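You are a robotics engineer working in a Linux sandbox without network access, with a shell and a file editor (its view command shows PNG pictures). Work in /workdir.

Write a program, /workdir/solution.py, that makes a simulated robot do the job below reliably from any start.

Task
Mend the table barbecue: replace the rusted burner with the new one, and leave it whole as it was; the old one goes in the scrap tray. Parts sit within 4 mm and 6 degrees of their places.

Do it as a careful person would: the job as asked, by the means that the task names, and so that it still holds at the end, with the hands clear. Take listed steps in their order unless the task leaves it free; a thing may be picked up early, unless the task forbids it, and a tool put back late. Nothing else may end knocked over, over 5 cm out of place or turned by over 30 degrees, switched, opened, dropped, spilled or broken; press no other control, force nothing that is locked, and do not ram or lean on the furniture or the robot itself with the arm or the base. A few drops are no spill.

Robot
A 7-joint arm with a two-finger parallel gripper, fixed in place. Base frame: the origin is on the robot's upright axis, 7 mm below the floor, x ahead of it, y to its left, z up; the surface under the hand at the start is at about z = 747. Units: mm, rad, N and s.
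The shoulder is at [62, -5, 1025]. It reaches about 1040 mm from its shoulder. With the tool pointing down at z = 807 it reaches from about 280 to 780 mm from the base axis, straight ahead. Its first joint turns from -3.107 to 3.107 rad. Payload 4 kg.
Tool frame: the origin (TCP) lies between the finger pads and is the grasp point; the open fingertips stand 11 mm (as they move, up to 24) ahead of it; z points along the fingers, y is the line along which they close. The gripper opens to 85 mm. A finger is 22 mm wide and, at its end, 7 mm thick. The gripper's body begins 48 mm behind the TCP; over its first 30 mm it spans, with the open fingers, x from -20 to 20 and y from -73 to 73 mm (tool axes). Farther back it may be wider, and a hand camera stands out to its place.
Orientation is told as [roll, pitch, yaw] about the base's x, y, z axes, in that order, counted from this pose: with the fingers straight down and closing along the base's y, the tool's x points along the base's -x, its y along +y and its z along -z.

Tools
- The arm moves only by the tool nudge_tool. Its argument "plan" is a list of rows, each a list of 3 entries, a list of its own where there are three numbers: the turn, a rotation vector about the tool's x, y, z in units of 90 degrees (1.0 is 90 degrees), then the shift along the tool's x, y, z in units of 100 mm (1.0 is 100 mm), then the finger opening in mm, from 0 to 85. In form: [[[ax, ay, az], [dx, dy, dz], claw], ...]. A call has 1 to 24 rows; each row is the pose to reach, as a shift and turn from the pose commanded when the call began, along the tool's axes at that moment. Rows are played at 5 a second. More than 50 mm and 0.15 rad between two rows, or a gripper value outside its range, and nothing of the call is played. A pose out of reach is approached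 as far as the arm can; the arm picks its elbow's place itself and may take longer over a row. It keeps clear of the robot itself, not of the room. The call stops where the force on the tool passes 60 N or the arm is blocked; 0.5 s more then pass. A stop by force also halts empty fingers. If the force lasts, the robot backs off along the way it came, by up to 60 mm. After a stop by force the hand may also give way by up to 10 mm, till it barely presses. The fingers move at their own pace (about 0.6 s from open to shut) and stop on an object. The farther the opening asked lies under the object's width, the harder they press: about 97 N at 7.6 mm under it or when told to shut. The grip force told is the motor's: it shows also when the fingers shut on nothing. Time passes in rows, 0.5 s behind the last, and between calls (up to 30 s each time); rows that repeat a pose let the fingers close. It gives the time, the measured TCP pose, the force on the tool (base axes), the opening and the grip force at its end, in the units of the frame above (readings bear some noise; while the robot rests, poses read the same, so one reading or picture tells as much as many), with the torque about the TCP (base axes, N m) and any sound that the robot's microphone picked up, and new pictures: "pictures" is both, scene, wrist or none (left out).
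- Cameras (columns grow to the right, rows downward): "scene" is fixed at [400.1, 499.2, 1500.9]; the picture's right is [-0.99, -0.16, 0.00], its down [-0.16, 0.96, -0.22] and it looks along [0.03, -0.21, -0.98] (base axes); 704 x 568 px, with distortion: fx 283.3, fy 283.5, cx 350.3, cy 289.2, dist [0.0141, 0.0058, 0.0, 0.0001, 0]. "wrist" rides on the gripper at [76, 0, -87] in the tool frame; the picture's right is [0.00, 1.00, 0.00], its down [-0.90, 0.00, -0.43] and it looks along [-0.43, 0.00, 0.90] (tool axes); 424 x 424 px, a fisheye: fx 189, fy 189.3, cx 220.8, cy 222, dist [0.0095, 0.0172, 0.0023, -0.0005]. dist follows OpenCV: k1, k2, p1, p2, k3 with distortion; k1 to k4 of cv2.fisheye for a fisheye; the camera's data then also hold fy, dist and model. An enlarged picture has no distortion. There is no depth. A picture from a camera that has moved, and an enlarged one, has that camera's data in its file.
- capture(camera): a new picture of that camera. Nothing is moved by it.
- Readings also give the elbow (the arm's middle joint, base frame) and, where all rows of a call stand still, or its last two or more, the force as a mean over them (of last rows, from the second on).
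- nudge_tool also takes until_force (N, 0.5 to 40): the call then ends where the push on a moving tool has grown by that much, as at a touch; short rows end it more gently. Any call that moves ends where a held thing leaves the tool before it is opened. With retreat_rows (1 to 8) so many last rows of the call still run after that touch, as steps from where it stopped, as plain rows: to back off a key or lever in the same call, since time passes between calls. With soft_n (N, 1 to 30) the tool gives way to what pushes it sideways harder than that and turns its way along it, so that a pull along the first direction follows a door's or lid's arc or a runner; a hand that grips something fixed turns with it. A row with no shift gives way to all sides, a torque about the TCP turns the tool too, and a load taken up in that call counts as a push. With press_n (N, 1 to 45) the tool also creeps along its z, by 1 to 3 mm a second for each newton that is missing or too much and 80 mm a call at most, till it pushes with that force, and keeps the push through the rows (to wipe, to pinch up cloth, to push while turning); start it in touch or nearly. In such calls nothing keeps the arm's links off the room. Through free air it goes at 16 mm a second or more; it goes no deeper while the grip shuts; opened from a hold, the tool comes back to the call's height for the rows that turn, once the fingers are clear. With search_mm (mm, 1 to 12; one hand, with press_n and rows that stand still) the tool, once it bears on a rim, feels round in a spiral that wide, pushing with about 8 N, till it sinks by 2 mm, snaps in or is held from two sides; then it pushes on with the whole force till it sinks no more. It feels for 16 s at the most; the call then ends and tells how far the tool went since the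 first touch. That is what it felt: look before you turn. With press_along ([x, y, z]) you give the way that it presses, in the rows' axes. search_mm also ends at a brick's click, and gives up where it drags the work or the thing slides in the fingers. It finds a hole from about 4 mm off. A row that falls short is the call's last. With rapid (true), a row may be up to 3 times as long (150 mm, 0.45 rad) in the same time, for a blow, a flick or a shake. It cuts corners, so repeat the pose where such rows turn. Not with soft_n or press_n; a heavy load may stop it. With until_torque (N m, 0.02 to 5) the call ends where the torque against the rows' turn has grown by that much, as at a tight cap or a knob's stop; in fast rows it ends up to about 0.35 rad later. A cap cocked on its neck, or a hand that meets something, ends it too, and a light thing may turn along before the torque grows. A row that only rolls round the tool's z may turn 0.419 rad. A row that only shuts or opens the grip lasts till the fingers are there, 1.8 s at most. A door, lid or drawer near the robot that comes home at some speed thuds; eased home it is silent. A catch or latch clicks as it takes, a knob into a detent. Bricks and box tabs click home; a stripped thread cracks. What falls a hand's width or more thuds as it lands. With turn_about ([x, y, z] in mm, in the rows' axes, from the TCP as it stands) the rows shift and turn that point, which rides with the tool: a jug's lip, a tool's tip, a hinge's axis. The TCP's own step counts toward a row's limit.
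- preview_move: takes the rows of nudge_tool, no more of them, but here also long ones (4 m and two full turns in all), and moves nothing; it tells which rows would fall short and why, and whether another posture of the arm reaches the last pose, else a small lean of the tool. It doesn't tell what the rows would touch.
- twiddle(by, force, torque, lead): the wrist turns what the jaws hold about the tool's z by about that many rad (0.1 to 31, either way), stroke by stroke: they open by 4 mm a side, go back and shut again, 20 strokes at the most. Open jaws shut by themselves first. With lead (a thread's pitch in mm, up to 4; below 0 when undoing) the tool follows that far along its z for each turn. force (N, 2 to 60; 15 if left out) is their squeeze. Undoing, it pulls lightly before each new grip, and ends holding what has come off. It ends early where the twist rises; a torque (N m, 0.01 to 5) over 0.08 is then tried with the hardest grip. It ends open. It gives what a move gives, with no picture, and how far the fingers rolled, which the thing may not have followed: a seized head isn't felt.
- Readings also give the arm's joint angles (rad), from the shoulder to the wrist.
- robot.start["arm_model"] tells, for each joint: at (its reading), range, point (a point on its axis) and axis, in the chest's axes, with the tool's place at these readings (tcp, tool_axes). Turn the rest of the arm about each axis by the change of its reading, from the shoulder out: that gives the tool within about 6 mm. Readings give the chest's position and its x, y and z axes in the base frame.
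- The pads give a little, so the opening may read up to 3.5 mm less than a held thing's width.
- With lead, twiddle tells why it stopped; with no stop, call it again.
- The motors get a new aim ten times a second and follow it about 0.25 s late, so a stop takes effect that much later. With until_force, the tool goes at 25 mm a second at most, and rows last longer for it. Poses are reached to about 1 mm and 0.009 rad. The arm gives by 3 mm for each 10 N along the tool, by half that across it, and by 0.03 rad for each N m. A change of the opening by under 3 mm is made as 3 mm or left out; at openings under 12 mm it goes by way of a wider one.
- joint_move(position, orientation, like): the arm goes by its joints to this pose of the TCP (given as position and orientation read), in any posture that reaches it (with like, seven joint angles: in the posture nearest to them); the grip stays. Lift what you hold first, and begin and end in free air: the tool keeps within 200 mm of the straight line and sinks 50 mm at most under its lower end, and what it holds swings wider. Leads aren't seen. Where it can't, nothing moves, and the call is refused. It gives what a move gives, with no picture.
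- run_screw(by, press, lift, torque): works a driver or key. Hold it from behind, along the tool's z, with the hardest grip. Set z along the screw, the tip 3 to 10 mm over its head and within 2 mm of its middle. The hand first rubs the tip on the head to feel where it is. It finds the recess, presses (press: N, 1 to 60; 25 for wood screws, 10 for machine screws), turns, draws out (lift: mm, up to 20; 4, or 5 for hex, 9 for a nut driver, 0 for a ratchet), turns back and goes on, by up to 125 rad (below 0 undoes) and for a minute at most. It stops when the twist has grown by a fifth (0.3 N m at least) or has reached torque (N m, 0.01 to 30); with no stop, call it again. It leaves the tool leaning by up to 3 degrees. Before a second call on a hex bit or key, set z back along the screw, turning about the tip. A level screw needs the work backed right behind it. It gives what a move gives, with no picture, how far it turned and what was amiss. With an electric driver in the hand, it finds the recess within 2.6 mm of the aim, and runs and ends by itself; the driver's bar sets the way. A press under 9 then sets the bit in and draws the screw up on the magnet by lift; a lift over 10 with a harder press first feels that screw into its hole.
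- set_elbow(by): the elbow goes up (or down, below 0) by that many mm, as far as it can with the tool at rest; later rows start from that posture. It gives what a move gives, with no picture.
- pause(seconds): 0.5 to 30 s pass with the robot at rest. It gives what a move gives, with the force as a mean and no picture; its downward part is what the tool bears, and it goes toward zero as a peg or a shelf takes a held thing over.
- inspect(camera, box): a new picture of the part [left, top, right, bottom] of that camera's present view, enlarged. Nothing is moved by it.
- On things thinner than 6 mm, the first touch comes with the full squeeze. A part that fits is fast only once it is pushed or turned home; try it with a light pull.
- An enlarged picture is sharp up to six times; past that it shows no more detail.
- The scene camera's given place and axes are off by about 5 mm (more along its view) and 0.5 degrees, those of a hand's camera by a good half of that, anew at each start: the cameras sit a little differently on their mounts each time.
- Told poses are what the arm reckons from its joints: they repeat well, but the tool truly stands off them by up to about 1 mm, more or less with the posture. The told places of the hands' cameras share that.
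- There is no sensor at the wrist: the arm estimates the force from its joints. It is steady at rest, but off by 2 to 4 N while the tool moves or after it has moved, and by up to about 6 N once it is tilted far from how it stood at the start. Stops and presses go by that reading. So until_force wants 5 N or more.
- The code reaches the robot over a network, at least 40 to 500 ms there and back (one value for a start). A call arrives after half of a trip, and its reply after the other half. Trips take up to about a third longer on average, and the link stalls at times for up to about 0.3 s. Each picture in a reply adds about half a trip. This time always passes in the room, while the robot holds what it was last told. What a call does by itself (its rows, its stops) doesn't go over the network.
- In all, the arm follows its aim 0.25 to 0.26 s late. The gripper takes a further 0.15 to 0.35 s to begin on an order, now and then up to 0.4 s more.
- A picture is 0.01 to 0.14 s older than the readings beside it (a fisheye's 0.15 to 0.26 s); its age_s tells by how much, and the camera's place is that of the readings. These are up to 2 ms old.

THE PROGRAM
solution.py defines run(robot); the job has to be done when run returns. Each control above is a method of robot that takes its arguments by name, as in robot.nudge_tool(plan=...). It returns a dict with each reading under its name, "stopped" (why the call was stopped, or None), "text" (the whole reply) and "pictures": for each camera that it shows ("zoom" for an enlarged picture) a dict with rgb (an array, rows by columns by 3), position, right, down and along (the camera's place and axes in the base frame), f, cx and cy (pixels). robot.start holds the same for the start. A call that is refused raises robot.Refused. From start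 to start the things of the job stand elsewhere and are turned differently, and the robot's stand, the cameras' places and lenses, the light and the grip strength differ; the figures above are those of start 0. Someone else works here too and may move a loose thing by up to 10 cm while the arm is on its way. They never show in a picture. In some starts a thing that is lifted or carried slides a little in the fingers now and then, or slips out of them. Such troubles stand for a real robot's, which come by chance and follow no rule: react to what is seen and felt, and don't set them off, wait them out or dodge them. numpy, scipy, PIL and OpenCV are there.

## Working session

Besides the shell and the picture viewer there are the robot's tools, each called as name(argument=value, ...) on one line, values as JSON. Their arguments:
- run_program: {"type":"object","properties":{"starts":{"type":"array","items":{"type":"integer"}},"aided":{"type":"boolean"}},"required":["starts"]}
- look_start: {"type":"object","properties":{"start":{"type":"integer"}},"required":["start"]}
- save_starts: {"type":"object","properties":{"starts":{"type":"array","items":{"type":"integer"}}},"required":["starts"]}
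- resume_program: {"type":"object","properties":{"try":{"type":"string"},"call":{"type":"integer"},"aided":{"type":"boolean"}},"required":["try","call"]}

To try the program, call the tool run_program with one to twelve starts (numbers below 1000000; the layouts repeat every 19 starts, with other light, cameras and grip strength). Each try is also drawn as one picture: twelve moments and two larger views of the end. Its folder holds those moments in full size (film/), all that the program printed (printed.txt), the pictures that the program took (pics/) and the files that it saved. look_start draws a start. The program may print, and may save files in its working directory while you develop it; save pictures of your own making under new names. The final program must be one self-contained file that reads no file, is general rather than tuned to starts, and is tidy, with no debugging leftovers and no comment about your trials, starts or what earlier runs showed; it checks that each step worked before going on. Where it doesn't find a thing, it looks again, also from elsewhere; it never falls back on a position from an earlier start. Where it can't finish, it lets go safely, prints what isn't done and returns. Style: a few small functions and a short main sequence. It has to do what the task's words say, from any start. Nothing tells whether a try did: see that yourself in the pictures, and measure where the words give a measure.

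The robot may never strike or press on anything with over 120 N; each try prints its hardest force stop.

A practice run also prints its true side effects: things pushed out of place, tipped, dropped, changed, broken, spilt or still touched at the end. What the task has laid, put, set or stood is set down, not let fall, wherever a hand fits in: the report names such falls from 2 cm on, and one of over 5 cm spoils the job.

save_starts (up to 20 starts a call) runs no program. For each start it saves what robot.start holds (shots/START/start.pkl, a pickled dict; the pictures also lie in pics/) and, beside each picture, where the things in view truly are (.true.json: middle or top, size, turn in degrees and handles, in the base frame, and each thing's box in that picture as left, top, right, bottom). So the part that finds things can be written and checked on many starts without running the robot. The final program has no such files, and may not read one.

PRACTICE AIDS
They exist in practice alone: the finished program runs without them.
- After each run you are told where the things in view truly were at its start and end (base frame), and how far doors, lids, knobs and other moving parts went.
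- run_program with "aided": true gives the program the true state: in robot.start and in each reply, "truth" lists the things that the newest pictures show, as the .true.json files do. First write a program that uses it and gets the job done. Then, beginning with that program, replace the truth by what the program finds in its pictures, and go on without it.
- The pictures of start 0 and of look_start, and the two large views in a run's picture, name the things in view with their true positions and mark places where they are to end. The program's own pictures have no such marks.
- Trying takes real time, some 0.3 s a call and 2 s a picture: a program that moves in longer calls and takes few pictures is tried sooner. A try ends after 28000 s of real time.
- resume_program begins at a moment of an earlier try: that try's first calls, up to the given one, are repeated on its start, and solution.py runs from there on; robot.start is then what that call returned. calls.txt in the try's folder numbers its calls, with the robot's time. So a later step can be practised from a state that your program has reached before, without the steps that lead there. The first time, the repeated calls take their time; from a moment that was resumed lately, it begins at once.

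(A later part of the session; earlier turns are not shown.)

View /workdir/pics/a.png

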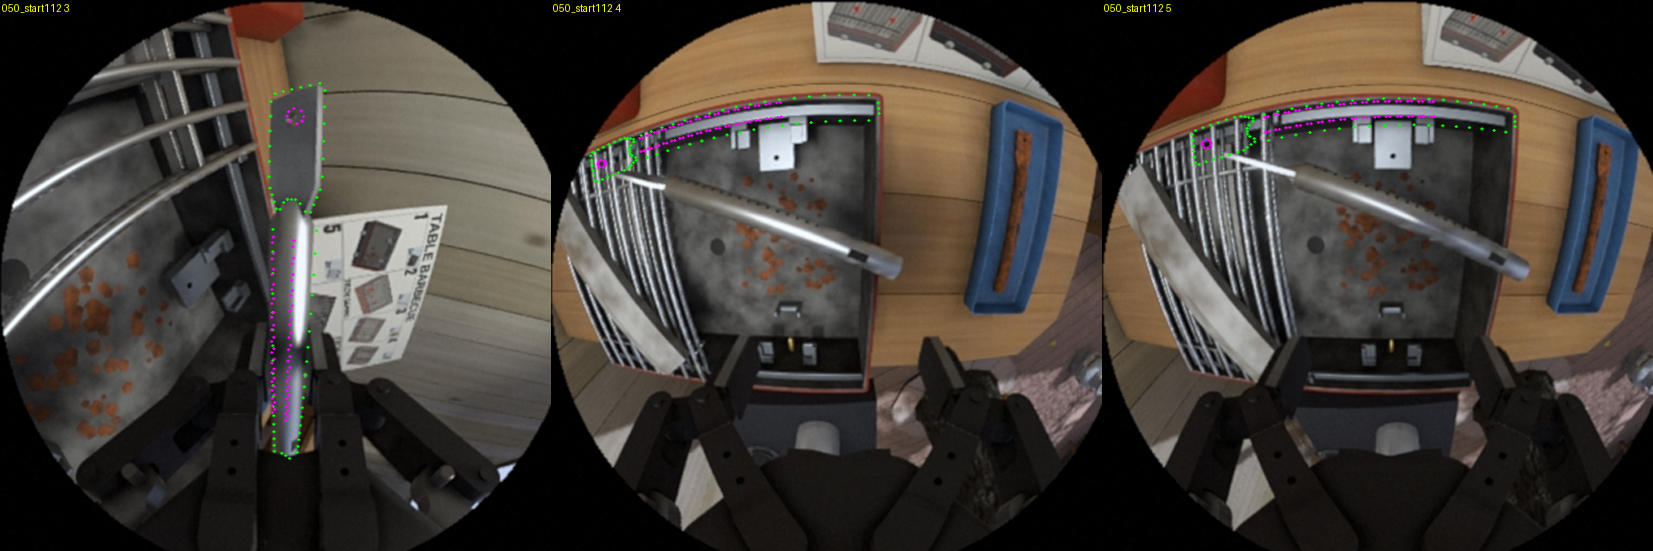

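```bash
cd /workdir && wc -l src/*.py && cat src/d_job.py
```

```text
   66 src/a_base.py
  300 src/b_vision.py
  145 src/c_arm.py
  577 src/d_job.py
 1088 total


# ---------------------------------------------------------------- the parts

TABLE, FLOOR, BAY = -128.6, -95, 89.9
CLEAR = 62
UPRIGHT = facing(np.pi / 2)
ON_END = pose(axes=turn(X * np.pi / 2))
PIN_PLACE = pose((-310, -105, TABLE + 7))
PIN_TURN = pose(Z * 40) @ PIN_PLACE @ ON_END
ACROSS_BAY = pose((0, 55, 8), turn(Z * -.35))
TUBE_ROUTE = ((0, 8.65, 33), (0, 19.65, 18), (0, 19.65, 0))

# width, opening: across the grip, and of the fingers on their way there. depth: of the fingertips under the origin.
# rest: height of the origin when the part lies. seat, route: its place from the bay's middle, and the way in to that.
# sure, fair: scores of a fit that needs no further search, and of one that counts as a sighting.
Part = namedtuple("Part", "name shape width opening depth rest seat route sure fair")
GRATE = Part("grate", GRID, 28.9, 40, 8, 10.5, (0, 0, -11.4), ((0, 0, 20),), .45, .3)
TENT = Part("flame tent", ROOF, 56.4, 68, -1, 0, (0, .9, -46.3), ((0, 0, 42), (0, 0, 14)), .35, .2)
OLD = Part("rusted burner", RUST, 19, 32, 8, 9.5, (0, -8.65, -68.6), TUBE_ROUTE, .5, .3)
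NEW = Part("new burner", STEEL, 19, 25, 8, 9.5, (0, -8.65, -68.6), TUBE_ROUTE, .36, .24)
PIN = Part("pin", PEG, 14, 24, 6, 7, (0, 96, -54), (), .5, .45)

PATCH = RANDOM.uniform(-1, 1, (4000, 3))
SURVEY = [pose((20, -74, 121), facing(np.pi / 2, (.4, 0, 0))), pose((93, -19, 120), facing(2.87, (.1, .4, 0))),
          pose((-53, -19, 120), facing(.27, (.1, -.4, 0))), pose((280, 0, 110), UPRIGHT), pose((BAY, 0, 55), UPRIGHT)]
SEARCHES = [((12, 12, 8, .08, .05, .15), 3000), ((110, 110, 4, .03, .03, .7), 20000),
            ((110, 110, 4, .03, .03, np.pi), 30000), ((70, 70, 50, .4, .3, .7), 20000)]
ELSEWHERE = [(0, 0), (0, 30), (140, 0), (-140, 0), (0, -120), (0, 140), (0, 0)]
NUDGES = [(0, 0), (0, 0), (0, 1.5), (0, -1.5), (1.5, 0), (-1.5, 0), (0, 3), (0, -3)]
PROBINGS = sorted(((x * 1.6, y * 1.8 + x * .9 - .6) for x, y in product(range(-3, 4), range(-6, 7))),
                  key=lambda at: np.hypot(at[0] * 1.8, at[1] + .7))[:44]


def misfit(part, a, b):
    """How far any point of the part lies apart between two poses."""
    places = part.shape.probes[:, :3]
    return norm(points(a, places) - points(b, places), axis=1).max()


def over_bay(at, middle):
    return bool(abs(at[0, 3] - middle) < BAY and abs(at[1, 3]) < 132 and at[2, 3] < 0)


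# ---------------------------------------------------------------- the job

class Job:
    """Looks and moves in the barbecue's frame. A step returns True once it is done."""

    def __init__(self, robot):
        self.robot, self.arm = robot, Arm(robot)
        self.box, self.white, self.mount = np.eye(4), None, np.eye(4)
        self.middle, self.tray = BAY, pose((390, 0, TABLE))
        self.where, self.part, self.held, self.roll = {}, None, None, 0

    @property
    def size(self):
        return norm(self.box[:3, 0])

    @property
    def hand(self):
        return rigid(inv(self.box) @ self.arm.at)

    def ground(self, x, y):
        """The height of what stands fast at these places."""
        (a, b, _, c), (d, e, _, f) = inv(self.tray)[:2]
        inset = np.minimum(56 - abs(a * x + b * y + c), 146 - abs(d * x + e * y + f))
        return np.select([(abs(x - self.middle) < 87.2) & (abs(y) < 131.7), (abs(x) < 182.3) & (abs(y) < 137),
                          abs(inset - 2) < 5], [FLOOR, -8.5, TABLE + 35], TABLE)

    def sunk(self, part, poses):
        """For each pose, the share of the part that would be in the ground."""
        x, y, z = np.moveaxis(poses[:, :3, :3] @ part.shape.probes[::3, :3].T + poses[:, :3, 3:], 1, 0)
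        return (z < self.ground(x, y) + 3.5).mean(1)

    def levelled(self, part, at):
        """This pose, laid flat on the ground under it."""
        x, y, _ = point(at)
        return pose((x, y, self.ground(x, y) + part.rest), turn(Z * np.arctan2(at[1, 0], at[0, 0])))

    def seats(self, part):
        """The part's pose in the barbecue; the pin may be turned about its axis."""
        seat = pose(np.add(part.seat, X * self.middle))
        if part is not PIN:
            return [seat]
        return [seat @ pose(axes=turn(Z * angle)) @ ON_END for angle in (0, -.2, .2, -.4, .4, -.6, .6)]

    def spares(self, part):
        """Places where the part can wait, and be gripped as its seat asks."""
        if part is GRATE:
            return [pose((-self.middle * .98, 0, 1.6))]
        if part is TENT:
            return [pose((-self.middle * 1.05, 0, 4.1), turn(Z * .55))]
        if part is PIN:
            return [PIN_PLACE @ HALF_TURN @ pose(Z * tilt * 9, turn(X * -tilt) @ turn(Y * roll))
                    for tilt, roll in product((0, .3, .6, .9), (0, .4, -.4))]
        heading = turn(Z * np.pi * (self.where[part][1, 1] < 0))
        places = [pose((182.3 + gap / self.size, y, TABLE + 9.5), heading) for gap in (80, 76, 72) for y in (0, 50, -50)]
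        return [at for at in places if self.has_room(part, at @ self.grips(part)[0]) and not self.sunk(part, at[None])]

    # moving

    def move(self, *goals, **options):
        return self.arm.move(*(rigid(self.box @ goal) for goal in goals), **options)

    def feel(self, goal, step=3, force=6):
        """Move until something is touched; tell whether the way was free."""
        return self.move(goal, step=step, until_force=force)

    def skim(self, goal):
        """Go to the goal at its own height, if the hand has room all the way; tell whether it got there."""
        self.move(raised(self.hand, goal[2, 3]), step=10)
        way = inv(self.box) @ self.arm.way([rigid(self.box @ goal)], 20)
        return all(self.has_room(self.part, rigid(hand)) for hand in way) and self.feel(goal, 10, 12)

    def travel(self, goal, height=CLEAR, then=()):
        """Go up, and across to above the goal, or as near to that as the arm reaches."""
        def above(at, level):
            return within_reach(rigid(self.box @ raised(at, level)))

        def go(*goals):
            if not self.arm.move(*goals):
                raise Mishap("the arm did not get there")

        up = rigid(self.box @ raised(self.hand, 20))
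        if self.part is None and np.trace((inv(self.hand) @ goal)[:3, :3]) < 2.6:
            go(up, above(self.hand, 130))
            self.arm.swing(above(goal, 130))
            up = self.arm.at
        go(up, above(self.hand, height), above(goal, height), *(rigid(self.box @ at) for at in then))

    def has_room(self, part, hand):
        """Whether the arm reaches this grip, and the hand gets to within a few mm of it without touching."""
        x, y, z = points(hand, hull(part.opening * self.size) / self.size - 6 * Z).T
        return all(z > self.ground(x, y)) and posture(rigid(self.box @ hand)) is not None

    # looking

    def picture(self):
        picture = self.robot.capture(camera="wrist")["pictures"]["wrist"]
        return View(picture, self.white, self.mount, self.arm.reply["opening"], self.arm.at)

    def look(self):
        """A view in the barbecue's frame, which the rim in that view sets right."""
        view = self.picture()
        self.box, _ = fit_rim([view], self.box, [2, 2, 0, .01, 0])
        view.frame = inv(self.box) @ view.frame
        return view

    def look_from(self, x, y, z=CLEAR):
        self.travel(pose((x, np.clip(y, -170, 110), z), UPRIGHT))
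        if self.part is None:
            self.arm.grip(85)
        return self.look()

    def search(self, part, views, guess):
        """The likeliest pose of a part that lies about, and its score."""
        best, top = guess, -1
        for spread, tries in SEARCHES:
            at, score = locate(part.shape, views, guess, np.multiply(spread, [1, 1, 1, 1, part.width > 20, 1]), tries,
                               penalty=lambda poses: self.sunk(part, poses))
            if score > top + .04:
                best, top = at, score
            if top > part.sure:
                break
        flat = self.levelled(part, best)
        if misfit(part, best, flat) < 14 or part is PIN:
            at, score = locate(part.shape, views, flat, (4, 4, 0, 0, 0, .05))
            best = at if score > top * .85 else best
        return (best @ HALF_TURN if part.width > 20 and best[1, 1] < 0 else best), top

    def find(self, part):
        """The part's pose, seen from close by. The search starts where it was last, or was likeliest."""
        likeliest, top = self.where[part], part.fair * .7
        for shift in ELSEWHERE:
            guess = pose((*shift, 0)) @ self.where[part]
            if any(shift) or part is PIN:
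                guess = self.levelled(part, guess)
            for _ in range(3):
                x, y = guess[:2, 3] + RANDOM.uniform(-8, 8, 2)
                height = np.clip(guess[2, 3] + 140, CLEAR, 95)
                views = [self.look_from(x + aside, y - 65, height) for aside in (70 * np.sign(x), 0)]
                guess, score = self.search(part, views, guess)
                if score > top:
                    likeliest, top = guess, score
                expected = misfit(part, guess, self.where[part]) < 15
                if score < part.fair * (.7 if expected else 1):
                    break
                self.where[part] = guess
                if norm(guess[:2, 3] - (x, y)) < 60:
                    return guess
        self.where[part] = likeliest
        raise Mishap(f"the {part.name} is not to be seen")

    def find_tray(self):
        for shift in ELSEWHERE:
            x, y = self.tray[:2, 3] + shift
            tray, score = locate(BOWL, [self.look_from(x, y - 70, 110)], pose(point(self.tray)),
                                 [130, 130, 0, 0, 0, 1, .15, .15], 12000, 3)
            if score > .45:
                self.tray = tray
                if norm(tray[:2, 3] - (x, y)) < 40:
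                    return rigid(tray)
        raise Mishap("the scrap tray is not to be seen")

    def check_hold(self):
        """See how the part sits in the fingers now, and give its pose. The fingers hide most of the pin."""
        part = self.part
        if part is not PIN:
            view, guess = self.look(), self.hand @ self.held
            slide = 4 if part is TENT and guess[2, 3] < -15 else 15  # down there, a ledge looks like the tent's end
            spread = (0, slide, 3, .04) if part is OLD else (1, slide, 8, .2, .03, .01)
            at, score = locate(part.shape, [view], guess, spread, penalty=lambda poses: ramp(
                abs((inv(guess) @ poses)[:, 1, 3]) / slide, .25, 1.3) * .9 / slide)
            if score < part.fair * .5:
                raise Mishap(f"the {part.name} is not in the hand as it should be")
            self.roll = find_roll(view, guess) if part is NEW and not shows_jets(view, at) else 0
            if abs(self.roll) < .3:
                self.held = inv(self.hand) @ at
        return self.hand @ self.held

    # handling

    def grips(self, part):
        """Poses of the hand on the part. The first is the one for its seat, the others are makeshifts."""
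        spots = [(-4, -np.pi / 4), (0, 0), (-2, -.4), (2, .4), (4, .7)] if part is PIN else [
            (0, 0), (40, 0), (-40, 0), (-80, 0)]
        reach = tips(part.width * self.size) / self.size
        return [pose(Y * along, turn(X * pitch) @ turn(Y * roll) @ UPRIGHT)
                @ pose(Z * (part.depth / np.cos(pitch) - 11 * abs(np.tan(pitch)) - reach))
                for roll in sorted(np.linspace(-.54, .54, 19), key=abs) for along, pitch in spots]

    def choose(self, part, starts, goals, grips):
        """The first start, goal and grip for which the hand has room at both ends, or None."""
        return next(((start, goal, grip) for grip, start, goal in product(grips, starts, goals)
                     if self.has_room(part, start @ grip) and self.has_room(part, goal @ grip)), None)

    def reach_for(self, part, goal):
        """Bring the open fingers round the part."""
        near = goal @ pose(Z * -18)
        self.travel(near)
        self.arm.grip(part.opening * self.size)
        if not (self.feel(near, 10, 10) and self.feel(goal)):
            if distance(self.hand, goal) > 9:
                raise Mishap(f"something is in the way to the {part.name}")
            self.arm.grip(part.width * self.size + 2)  # leaning fingers get deeper when they are less open
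            self.feel(goal, 1.5)

    def take(self, part, at, grip):
        self.reach_for(part, at @ grip)
        short = point(inv(self.hand) @ at @ grip) * [1, 0, 1]
        self.arm.grip(part.width * self.size - 9, holding=True)
        self.part, self.held = part, pose(short) @ inv(grip)
        if abs(self.arm.reply["opening"] - part.width * self.size) > 3.5:
            raise Mishap(f"the fingers missed the {part.name}")
        if misfit(part, self.check_hold(), at) > 14:
            raise Mishap(f"the {part.name} has moved")

    def drag(self, part, at):
        """With open fingers, draw a part that is too near a wall for a grip away from that wall."""
        plan = self.choose(part, [at], [at], [grip @ pose(Z * -6) for grip in self.grips(part)])
        if plan:
            self.reach_for(part, at @ plan[2])
            away = at[:3, 0] * -np.sign(plan[2][0, 2])
            self.feel(pose(away * 22 + Z) @ self.hand, 3, 8)
            self.move(self.hand @ pose(Z * -18), step=6)

    def lift_out(self):
        """Lead the held part out of the bay, backward along its way in."""
        at = self.hand @ self.held
        seat = pose(np.add(self.part.seat, X * self.middle))
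        for offset in self.part.route[::-1]:
            stage = pose(offset) @ seat @ (HALF_TURN if at[1, 1] < 0 else np.eye(4))
            free = stage[2, 3] < at[2, 3] - 4 or self.feel(stage @ inv(self.held), 5, 14)
            if not free or norm(self.arm.reply["contact_force"]) > 11:
                raise Mishap(f"the {self.part.name} catches on something")

    def carry(self, goal):
        """Bring the held part over the goal. For a short way over the bare table it is hardly lifted."""
        at, hand = self.hand @ self.held, goal @ inv(self.held)
        short = max(at[2, 3], goal[2, 3]) < TABLE + 60 and misfit(self.part, at, goal) < 150
        if short and self.skim(raised(hand, TABLE + 45)):
            return
        if self.part is TENT and distance(at, goal) > 120:
            askew = pose(X * self.middle, self.spares(TENT)[0][:3, :3])  # so it bridges the gap beside the burner
            self.travel(askew @ inv(self.held), 45)
        if self.part is PIN:
            self.travel(hand, 85, [hand if goal is PIN_TURN else pose(Z * 45) @ hand])
        else:
            self.travel(hand, 45)
        self.check_hold()

    def lay(self, goal):
        """Carry the held part to the goal and set it down; where it meets something early, try farther along."""
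        self.carry(goal)
        for along in 0, 0, 6, -6:
            hand = goal @ pose(Y * along) @ inv(self.held)
            if along:
                self.move(raised(hand, self.hand[2, 3] + 6))
            if self.feel(pose(Z * 10) @ hand, 10, 8):
                self.feel(pose(Z * -15) @ hand, 2, 5)
                break
        return distance(self.release(), goal) < 20

    def release(self):
        """Ease off, open, and draw the fingers away; give the pose that the part is left in."""
        part, hand = self.part, self.hand
        self.where[part], self.part = hand @ self.held, None
        self.arm.move(pose(Z * np.clip(self.arm.reply["contact_force"][2] * .3, 0, 6)) @ self.arm.aim)
        self.arm.grip(part.opening * self.size)
        self.move(hand @ pose(Z * -18), step=6)
        return self.where[part]

    def recover(self):
        """After a mishap, set down what the hand holds, or note where it fell."""
        part = self.part
        self.arm.note(self.robot.pause(seconds=1))
        try:
            if part and self.arm.reply["opening"] > self.arm.claw + 2.5:
                self.feel(pose(Z * -220) @ self.hand, 4)
                self.release()
        except Mishap:
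            pass
        if self.part:
            self.where[part], self.part = self.levelled(part, self.hand @ self.held), None
            if over_bay(self.where[part], self.middle) and part is not PIN:
                self.where[part][2, 3] = part.seat[2]
            self.arm.grip(part.opening * self.size)

    def pick(self, part, at, goals, exact=False):
        """Take the part up for one of the goals, and give that. Where a seat's grip has no room, only shift the part."""
        grips = self.grips(part)
        plan = self.choose(part, [at], goals, grips[:1] if exact else grips)
        shift = None if plan else self.choose(part, [at], self.spares(part), grips)
        plan = plan or shift or part is not PIN and self.choose(part, [at], goals, grips)
        if not plan:
            self.drag(part, at)
            raise Mishap(f"there is no room to grip the {part.name}")
        _, goal, grip = plan
        self.take(part, at, grip)
        if over_bay(at, self.middle) and part is not PIN:
            self.lift_out()
        if shift:
            self.lay(goal)
            raise Mishap(f"the {part.name} needs a new grip")
        if part is NEW and abs(self.roll) > .3:
            self.right_burner()
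            raise Mishap("the new burner is not right side up")
        return goal

    def right_burner(self):
        """Turn the held burner jets up as far as the hand can, and lay it across the bay to roll level on its tab."""
        place, across = pose(X * self.middle) @ ACROSS_BAY, pose(axes=turn(Z * np.sign(self.roll) * np.pi / 2))
        self.lay(place @ pose(axes=turn(X * min(abs(self.roll), 1.1))) @ across)
        self.move(self.hand @ pose(Z * -25), step=6)
        self.where[NEW] = place @ across

    def insert(self, seat):
        """Lead the held part along its way in; where it catches, try a little aside. If it hangs crooked, lay it down."""
        part = self.part
        stages = [pose(offset) @ seat for offset in part.route]
        way = -np.array(part.route[-1]) / norm(part.route[-1])
        self.carry(stages[0])
        self.feel(stages[0] @ inv(self.held), 8, 8)
        at = self.check_hold()
        for aside, along in NUDGES:
            if abs(self.held[2, 1]) > .16:
                break
            nudge = pose(aside * X + along * np.cross(X, way))
            passed = max(1, sum(stage[2, 3] > at[2, 3] - 3 for stage in stages))
            self.feel(nudge @ stages[passed - 1] @ inv(self.held), 5, 9)
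            all(self.feel(nudge @ stage @ inv(self.held), 3, 7) for stage in stages[passed:] + [seat])
            at = self.check_hold()
            if misfit(part, at, seat) < 3.5:
                self.feel(seat @ inv(self.held))
                return
        if part is not NEW:  # a burner that is let go in the bay rolls level on its tab
            self.lift_out()
            self.lay(self.spares(part)[0])
        raise Mishap(f"the {part.name} does not go in")

    def pin_height(self):
        """How far the held pin is above its seat."""
        return (self.hand @ self.held)[2, 3] - PIN.seat[2]

    def probe(self, seat, x, y, height):
        """Lower the held pin from this offset to its seat until it touches; give its height then."""
        above = pose((x, y, height)) @ seat @ inv(self.held)
        self.move(raised(self.hand, above[2, 3]), above, step=5, until_force=10)
        self.feel(pose(Z * -22) @ above, 1.5, 5)
        return self.pin_height()

    def find_holes(self, seat):
        """Probe for the hole in the burner's tab, then, with the tab in tow, for the one in the shelf under it."""
        self.carry(seat)
        self.feel(pose(Z * 30) @ seat @ inv(self.held), 8, 8)
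        self.look()
        tab = self.probe(seat, 8, 0, 30)
        centre = point(self.where[NEW] - self.seats(NEW)[0], y=104.65)[:2] * .7
        for hover, floor in (tab + 4, tab - 2), (tab - 2.2, tab - 4.3):
            if self.pin_height() > floor and all(self.probe(seat, x, y, hover) > floor for x, y in centre + PROBINGS):
                return False
            centre = point(self.hand @ self.held - seat)[:2] - centre
        return True

    def wiggle_pin(self, force):
        self.arm.wiggle(point(self.arm.at @ pose(point(self.held) * self.size)), force)
        return self.pin_height()

    def work_pin_in(self):
        """Wiggle the held pin down, ever harder until it snaps home; tell whether it is through both holes."""
        for force in 16, 16, 16, 22, 22, 28, 28:
            before, height = self.pin_height(), self.wiggle_pin(force)
            if "snap" in self.arm.reply["text"] or height < -2 or height > max(9, before - .4):
                break
        return height < 9

    def work_pin_out(self):
        """Pull the held pin out, slowly at first so that it doesn't slide in the fingers, and lay it on the table."""
        self.feel(pose(Z * 11) @ self.hand, .5, 11)
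        if all(self.wiggle_pin(-12) < 19 for _ in range(10)):
            raise Mishap("the pin does not come out")
        self.carry(PIN_TURN)
        return self.lay(self.spares(PIN)[0])

    # steps

    def survey(self):
        """Find the barbecue, the camera's true place on the hand, and the bay that has flakes of rust in it."""
        scene = View(self.robot.capture(camera="scene")["pictures"]["scene"])
        box, _ = locate(FIREBOX, [scene], pose((400, 0, 872)), [400, 750, 0, 0, 0, np.pi / 2, .08], 40000, 12)
        self.box = rigid(box @ HALF_TURN if point(inv(box), *SHOULDER)[1] > 0 else box)
        self.arm.grip(85)
        self.arm.swing(within_reach(self.box @ pose((0, -8, 175), UPRIGHT)))
        view = self.picture()
        self.white = view.sample(View(view.picture).rgb, points(self.box, PATCH * [130, 90, 0]))
        views = [View(view.picture, self.white, opening=85, hand=view.hand)]
        self.box, score = locate(RIM, views, self.box, [50, 50, 20, 0, 0, .2, .1], 20000)
        if score < .18:
            self.arm.swing(pose((450, -np.sign(self.box[1, 3]) * 250, 1100), facing(0)))
            raise Mishap("the barbecue is not to be seen")
        for hand in SURVEY:
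            self.arm.move(within_reach(rigid(self.box @ hand)))
            views.append(self.picture())
        views = self.calibrate(views)
        self.middle = max(-BAY, BAY, key=lambda x: sum(
            view.sample(view.layers(rusty, 1), points(self.box, PATCH * [60, 100, 0] + [x, 0, -40]))[0] for view in views))
        self.where = {part: self.seats(part)[0] for part in (GRATE, TENT, OLD, PIN)}
        self.where[NEW] = pose((260, 0, TABLE + NEW.rest))
        return True

    def calibrate(self, views):
        def remounted():
            return [View(view.picture, self.white, self.mount, 85, view.hand) for view in views]

        self.mount = find_mount([View(view.picture, self.white, hand=view.hand) for view in views])
        self.box, _ = locate(RIM, remounted(), self.box, [15, 15, 20, 0, 0, .05, .08], 4000)
        self.box, _ = fit_rim(remounted(), self.box, [10, 10, 10, .05, .05])
        self.arm.grip(17 * self.size)
        reach = tips(17 * self.size) / self.size
        self.feel(pose((BAY, 0, reach + 3), UPRIGHT), 8, 8)
        if self.feel(pose((BAY, 0, reach - 20), UPRIGHT), 1.5):
            raise Mishap("the grate is not where it showed")
        self.box = self.box @ pose(Z * (self.hand[2, 3] - reach + 8.9))
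        self.box, turned = fit_rim(remounted(), self.box, [10, 10, 0, .05, .05], .004)
        self.mount = self.mount @ turned
        return remounted()

    def take_off(self, part):
        return self.lay(self.pick(part, self.find(part), self.spares(part)))

    def draw_pin(self):
        if self.press_pin() is not None:
            return self.pull_pin()
        at = self.find(PIN)
        return not over_bay(at, self.middle) or self.lay(self.pick(PIN, at, self.spares(PIN)))

    def pull_pin(self):
        plan = self.choose(PIN, self.seats(PIN), [PIN_TURN], self.grips(PIN)[:1])
        if not plan:
            raise Mishap("the pin is out of reach")
        self.take(PIN, plan[0], plan[2])
        return self.work_pin_out()

    def scrap(self):
        bed = self.find_tray() @ pose(Z * (4 + OLD.rest))
        at = self.find(OLD)
        if all(abs(points(inv(self.tray) @ at, np.outer([-119, 117], Y))).max(0) < (56, 146, 30)):
            return True
        self.lay(self.pick(OLD, at, sorted([bed, bed @ HALF_TURN], key=lambda goal: misfit(OLD, at, goal))))
        return False

    def fit(self, part):
        at, seat = self.find(part), self.seats(part)[0]
        error = point(at - seat) * [1, 1, 0]
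        if misfit(part, pose(-error) @ at, seat) > 6 or norm(error) > 7:
            self.insert(self.pick(part, at, [seat], exact=True))
        elif norm(error) > 2.2:
            self.take(part, pose(error) @ seat, self.grips(part)[0])
            self.feel(pose(Z * .5 - error) @ self.hand, 1)
        else:
            return True
        self.release()
        return False

    def fit_pin(self):
        height = self.press_pin()
        if height is None:
            self.insert_pin()
        elif height > 2.5:
            self.pull_pin()
        return height is not None and height <= 2.5

    def insert_pin(self):
        at = self.find(PIN)
        seat = self.pick(PIN, at, self.seats(PIN), exact=True)
        if distance(at, PIN_PLACE) < 120:
            self.skim(PIN_TURN @ inv(self.held))
        if not (self.find_holes(seat) and self.work_pin_in()):
            self.work_pin_out()
            self.attempt(self.fit, NEW)
            raise Mishap("the pin does not go into its hole")
        self.release()

    def press_pin(self):
        """Press straight on the pin, harder while it stays up. Give its height above its seat, or None if it isn't there."""
        head = point(self.seats(PIN)[0], y=13)
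        if norm((point(self.where[PIN]) - head)[:2]) > 25:
            return None
        top = pose(head + (0, -4, tips(0) / self.size), UPRIGHT)
        self.travel(top)
        self.arm.grip(0)
        self.feel(pose(Z * 16) @ top, 10, 8)
        for force in 12, 26, 40:
            self.feel(pose(Z * (-3 - force)) @ top, 2, force)
            height = self.hand[2, 3] - top[2, 3]
            if height < 2:
                break
        return height if height > -4 else None

    def check_box(self):
        """Find the barbecue anew, in case it has been shoved."""
        shift, _ = locate(RIM, [self.look_from(0, -20, 150)], np.eye(4), [40, 40, 0, 0, 0, .2], 8000)
        self.box = self.box @ shift

    def attempt(self, step, *arguments):
        """Repeat a step until it is done; give None, or what went wrong last."""
        trouble = "it does not sit as it should"
        for count in range(1, 13):
            try:
                if count % 4 == 0 and self.where:
                    self.check_box()
                if step(*arguments):
                    return None
            except (Mishap, self.robot.Refused) as mishap:
                trouble = str(mishap)
                self.recover()
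        return trouble


def run(robot):
    job = Job(robot)
    steps = [("find the barbecue", job.survey),
             ("take off the grate", job.take_off, GRATE),
             ("take out the flame tent", job.take_off, TENT),
             ("draw the pin", job.draw_pin),
             ("put the rusted burner in the scrap tray", job.scrap),
             ("fit the new burner", job.fit, NEW),
             ("pin the burner", job.fit_pin),
             ("put the flame tent back", job.fit, TENT),
             ("put the grate back", job.fit, GRATE)]
    for done, (_, *step) in enumerate(steps):
        trouble = job.attempt(*step)
        if trouble:
            print(f"Stopped, as {trouble}. Not done: " + "; ".join(name for name, *_ in steps[done:]))
            break
    job.arm.move(pose(Z * 80) @ job.arm.at, step=10, until_force=15)
```

```bash
cd /workdir && cat src/a_base.py src/c_arm.py
```

```text
"""Replace the rusted burner of the table barbecue, and put the barbecue together again.

Every part is found by fitting its outline to pictures of the hand's camera. A pose is a 4 x 4
matrix that includes the part's scale. Model sizes are in mm at scale 1, in the barbecue's frame:
origin in the middle of the rim, x to the right, y to the back, z up. Parts lie along their y.
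"""
from collections import namedtuple
from itertools import product

import cv2
import numpy as np
from numpy.linalg import inv, norm
from scipy.optimize import least_squares
from scipy.spatial.transform import Rotation

X, Y, Z = np.eye(3)
RANDOM = np.random.default_rng(0)


# ---------------------------------------------------------------- geometry

def turn(vector):
    return Rotation.from_rotvec(vector).as_matrix()


def wrap(angle):
    return (angle + np.pi) % (2 * np.pi) - np.pi


def ramp(value, zero, one):
    return np.clip((value - zero) / (one - zero), 0, 1)


def pose(place=(0, 0, 0), axes=np.eye(3)):
    matrix = np.eye(4)
    matrix[:3, :3], matrix[:3, 3] = axes, place
    return matrix


def rigid(frame):
    return pose(frame[:3, 3], frame[:3, :3] / norm(frame[:3, :3], axis=0))


def raised(frame, height):
    return pose(Z * max(height - frame[2, 3], 0)) @ frame


def distance(a, b):
    return norm(a[:3, 3] - b[:3, 3])


def point(frame, x=0., y=0., z=0.):
    return (frame @ [x, y, z, 1])[:3]


def points(frame, places):
    return places @ frame[:3, :3].T + frame[:3, 3]


def offsets(rows):
    """Poses from rows of shift (3), turn (3), growth and stretch along y."""
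    poses = np.tile(np.eye(4), (len(rows), 1, 1))
    poses[:, :3, :3] = turn(rows[:, 3:6]) * np.exp(rows[:, 6, None, None] + rows[:, 7, None, None] * Y)
    poses[:, :3, 3] = rows[:, :3]
    return poses



# ---------------------------------------------------------------- the arm

DOWN = np.diag([-1., 1, -1])
SHOULDER = np.array([60., 0, 1025])
UPPER_ARM, FOREARM, WRIST = 421, 314, 310
LIMITS = np.array([2.95, 2.1, 2.95, 2.5, 2.95, 1.95, 2.98])


class Mishap(Exception):
    """A step went wrong; it may be tried again."""


def facing(heading, lean=(0, 0, 0)):
    """The axes of a hand that points down with its camera toward that heading, and is then leant."""
    return turn(lean) @ turn(Z * (heading + np.pi)) @ DOWN


def coordinates(hand):
    """A hand's pose as place (3), lean (3) and heading."""
    across = np.cross(hand[:3, 2], Z)
    lean = across / (norm(across) + 1e-9) * np.arctan2(norm(across), -hand[2, 2])
    x, y, _ = turn(-lean) @ hand[:3, 0]
    return np.r_[hand[:3, 3], lean, np.arctan2(y, x)]


def unwound(row, joints):
    """The heading of these coordinates, in the full turn that the wrist is in at those joint angles."""
    near = np.arctan2(row[1], row[0] - SHOULDER[0]) + joints[4] + joints[6]
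    return near + wrap(row[6] - near)


def posture(hand):
    """Joint angles that reach this pose with the elbow high, or None."""
    wrist = point(hand, z=-WRIST) - SHOULDER
    reach = norm(wrist)
    if not 255 < reach < 703:
        return None
    line = wrist / reach
    rise = np.arccos((UPPER_ARM ** 2 + reach ** 2 - FOREARM ** 2) / (2 * UPPER_ARM * reach))
    highest = turn(np.cross(line, Z) / norm(line[:2]) * rise) @ line
    for swing in sorted(np.linspace(-1.2, 1.2, 13), key=lambda swing: abs(swing - .6 * (hand[2, 2] > -.8))):
        elbow = turn(line * swing) @ highest
        side = np.sign(elbow[:2] @ wrist[:2])
        first = np.arctan2(elbow[1] * side, elbow[0] * side), np.arccos(elbow[2]) * side
        x, y, z = Rotation.from_euler("ZY", first).inv().apply(wrist - UPPER_ARM * elbow)
        second = np.arctan2(y, x), np.arccos(z / FOREARM)
        forearm = Rotation.from_euler("ZY", first) * Rotation.from_euler("ZY", second)
        a, b, c = (forearm.inv() * Rotation.from_matrix(hand[:3, :3])).as_euler("ZYZ")
        joints = np.array([*first, -second[0], second[1], -a, b, wrap(np.pi - c)])
        if all(abs(joints) < LIMITS):
            return joints
    return None


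def within_reach(hand):
    """This pose, drawn toward the middle of the arm's reach as far as need be."""
    out = (point(hand, z=-WRIST) - SHOULDER) * [1, 1, 0]
    nearer = (pose(out * (420 / norm(out) - 1) * share) @ hand for share in np.linspace(0, 1, 40))
    return next((near for near in nearer if posture(near) is not None), hand)


def tips(opening):
    """How far the fingertips stand ahead of the TCP."""
    return np.sqrt(57.15 ** 2 - (opening / 2 - 6) ** 2) - 33


def hull(opening):
    """Points on the outside of the hand and its camera."""
    depths, marks = np.arange(0, 300, 6), [0, 6, 54, 85, 100, 125]
    thick = np.interp(depths, marks, [11, 11, 20, 22, 38, 50])
    wide = np.interp(depths, marks, [opening / 2 + 7, opening / 2 + 12, 49, 67.5, 67.5, 50])
    return np.vstack([np.c_[a * thick, b * wide, tips(opening) - depths] for a, b in product((-1, 0, 1), (-1, 1))]
                     + list(product((65, 100), (-30, 30), (-88, -122))))


class Arm:
    """Moves to poses in the base frame. `at` is where the hand is, `aim` where it was sent."""

    def __init__(self, robot):
        self.robot, self.claw, self.holding = robot, 85., False
        self.note(robot.start)
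        self.aim = self.at

    def note(self, reply):
        self.reply = reply
        self.at = pose(reply["position"], Rotation.from_euler("xyz", reply["orientation"]).as_matrix() @ DOWN)

    def play(self, way, **options):
        """Go through up to 24 poses; tell whether the hand got to the end unstopped."""
        plan = [[(Rotation.from_matrix(row[:3, :3]).as_rotvec() * 2 / np.pi).tolist(), (point(row) / 100).tolist(),
                 self.claw] for row in inv(self.aim) @ way]
        self.note(self.robot.nudge_tool(plan=plan, pictures="none", **options))
        stopped = self.reply["stopped"]
        sent, got = coordinates(way[-1]), coordinates(self.at)
        lag = np.r_[(got - sent)[:6], wrap(got[6] - sent[6])]
        if stopped or "press_n" in options:
            sent += lag
        elif norm(self.reply["contact_force"]) < 8:
            sent += lag * (1 if norm(lag[:3]) > 1.5 or norm(lag[3:]) > .02 else .4)
        self.aim = pose(sent[:3], facing(sent[6], sent[3:6]))
        if stopped and "left the tool" in stopped and self.holding:
            raise Mishap("the part slipped out")
        return not stopped and norm(lag[:3]) < 15

    def way(self, goals, step):
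        """Poses on straight lines through the goals. A big turn takes the way round that the wrist has room for."""
        start, rows = coordinates(self.aim), []
        start[6] = unwound(start, self.reply["joint angles"])
        for goal in goals:
            end = coordinates(goal)
            joints = posture(goal) if abs(wrap(end[6] - start[6])) > .6 else None
            end[6] = start[6] + wrap(end[6] - start[6]) if joints is None else unwound(end, joints)
            count = max(norm((end - start)[:3]) / step, norm((end - start)[3:]) / .11)
            rows.extend(np.linspace(start, end, int(count) + 2))
            start = end
        return np.array([pose(row[:3], facing(row[6], row[3:6])) for row in rows[1:]])

    def move(self, *goals, step=40, **options):
        way = self.way(goals, step)
        return all(self.play(way[i:i + 24], **options) for i in range(0, len(way), 24))

    def swing(self, goal):
        """Go to the goal by the joints, which also brings the elbow up."""
        joints = posture(goal)
        if joints is None:
            raise Mishap("a place is out of reach")
        angles = Rotation.from_matrix(goal[:3, :3] @ DOWN).as_euler("xyz").tolist()
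        try:
            self.note(self.robot.joint_move(position=point(goal).tolist(), orientation=angles, like=joints.tolist()))
            self.aim = self.at
        except self.robot.Refused:
            self.move(goal)

    def grip(self, opening, holding=False):
        self.holding = holding
        if opening != self.claw:
            self.claw = float(opening)
            self.play(self.aim[None])

    def wiggle(self, pivot, force):
        """Twist to and fro about an upright line while pushing down, or with a force under 0 pulling up."""
        twists = [pose(pivot, turn(Z * angle)) @ pose(-pivot) for angle in [.13, 0, -.13, 0] * 5 + [0, 0]]
        self.play(twists @ self.aim, press_n=abs(force), press_along=(-np.sign(force) * self.aim[2, :3]).tolist())
```

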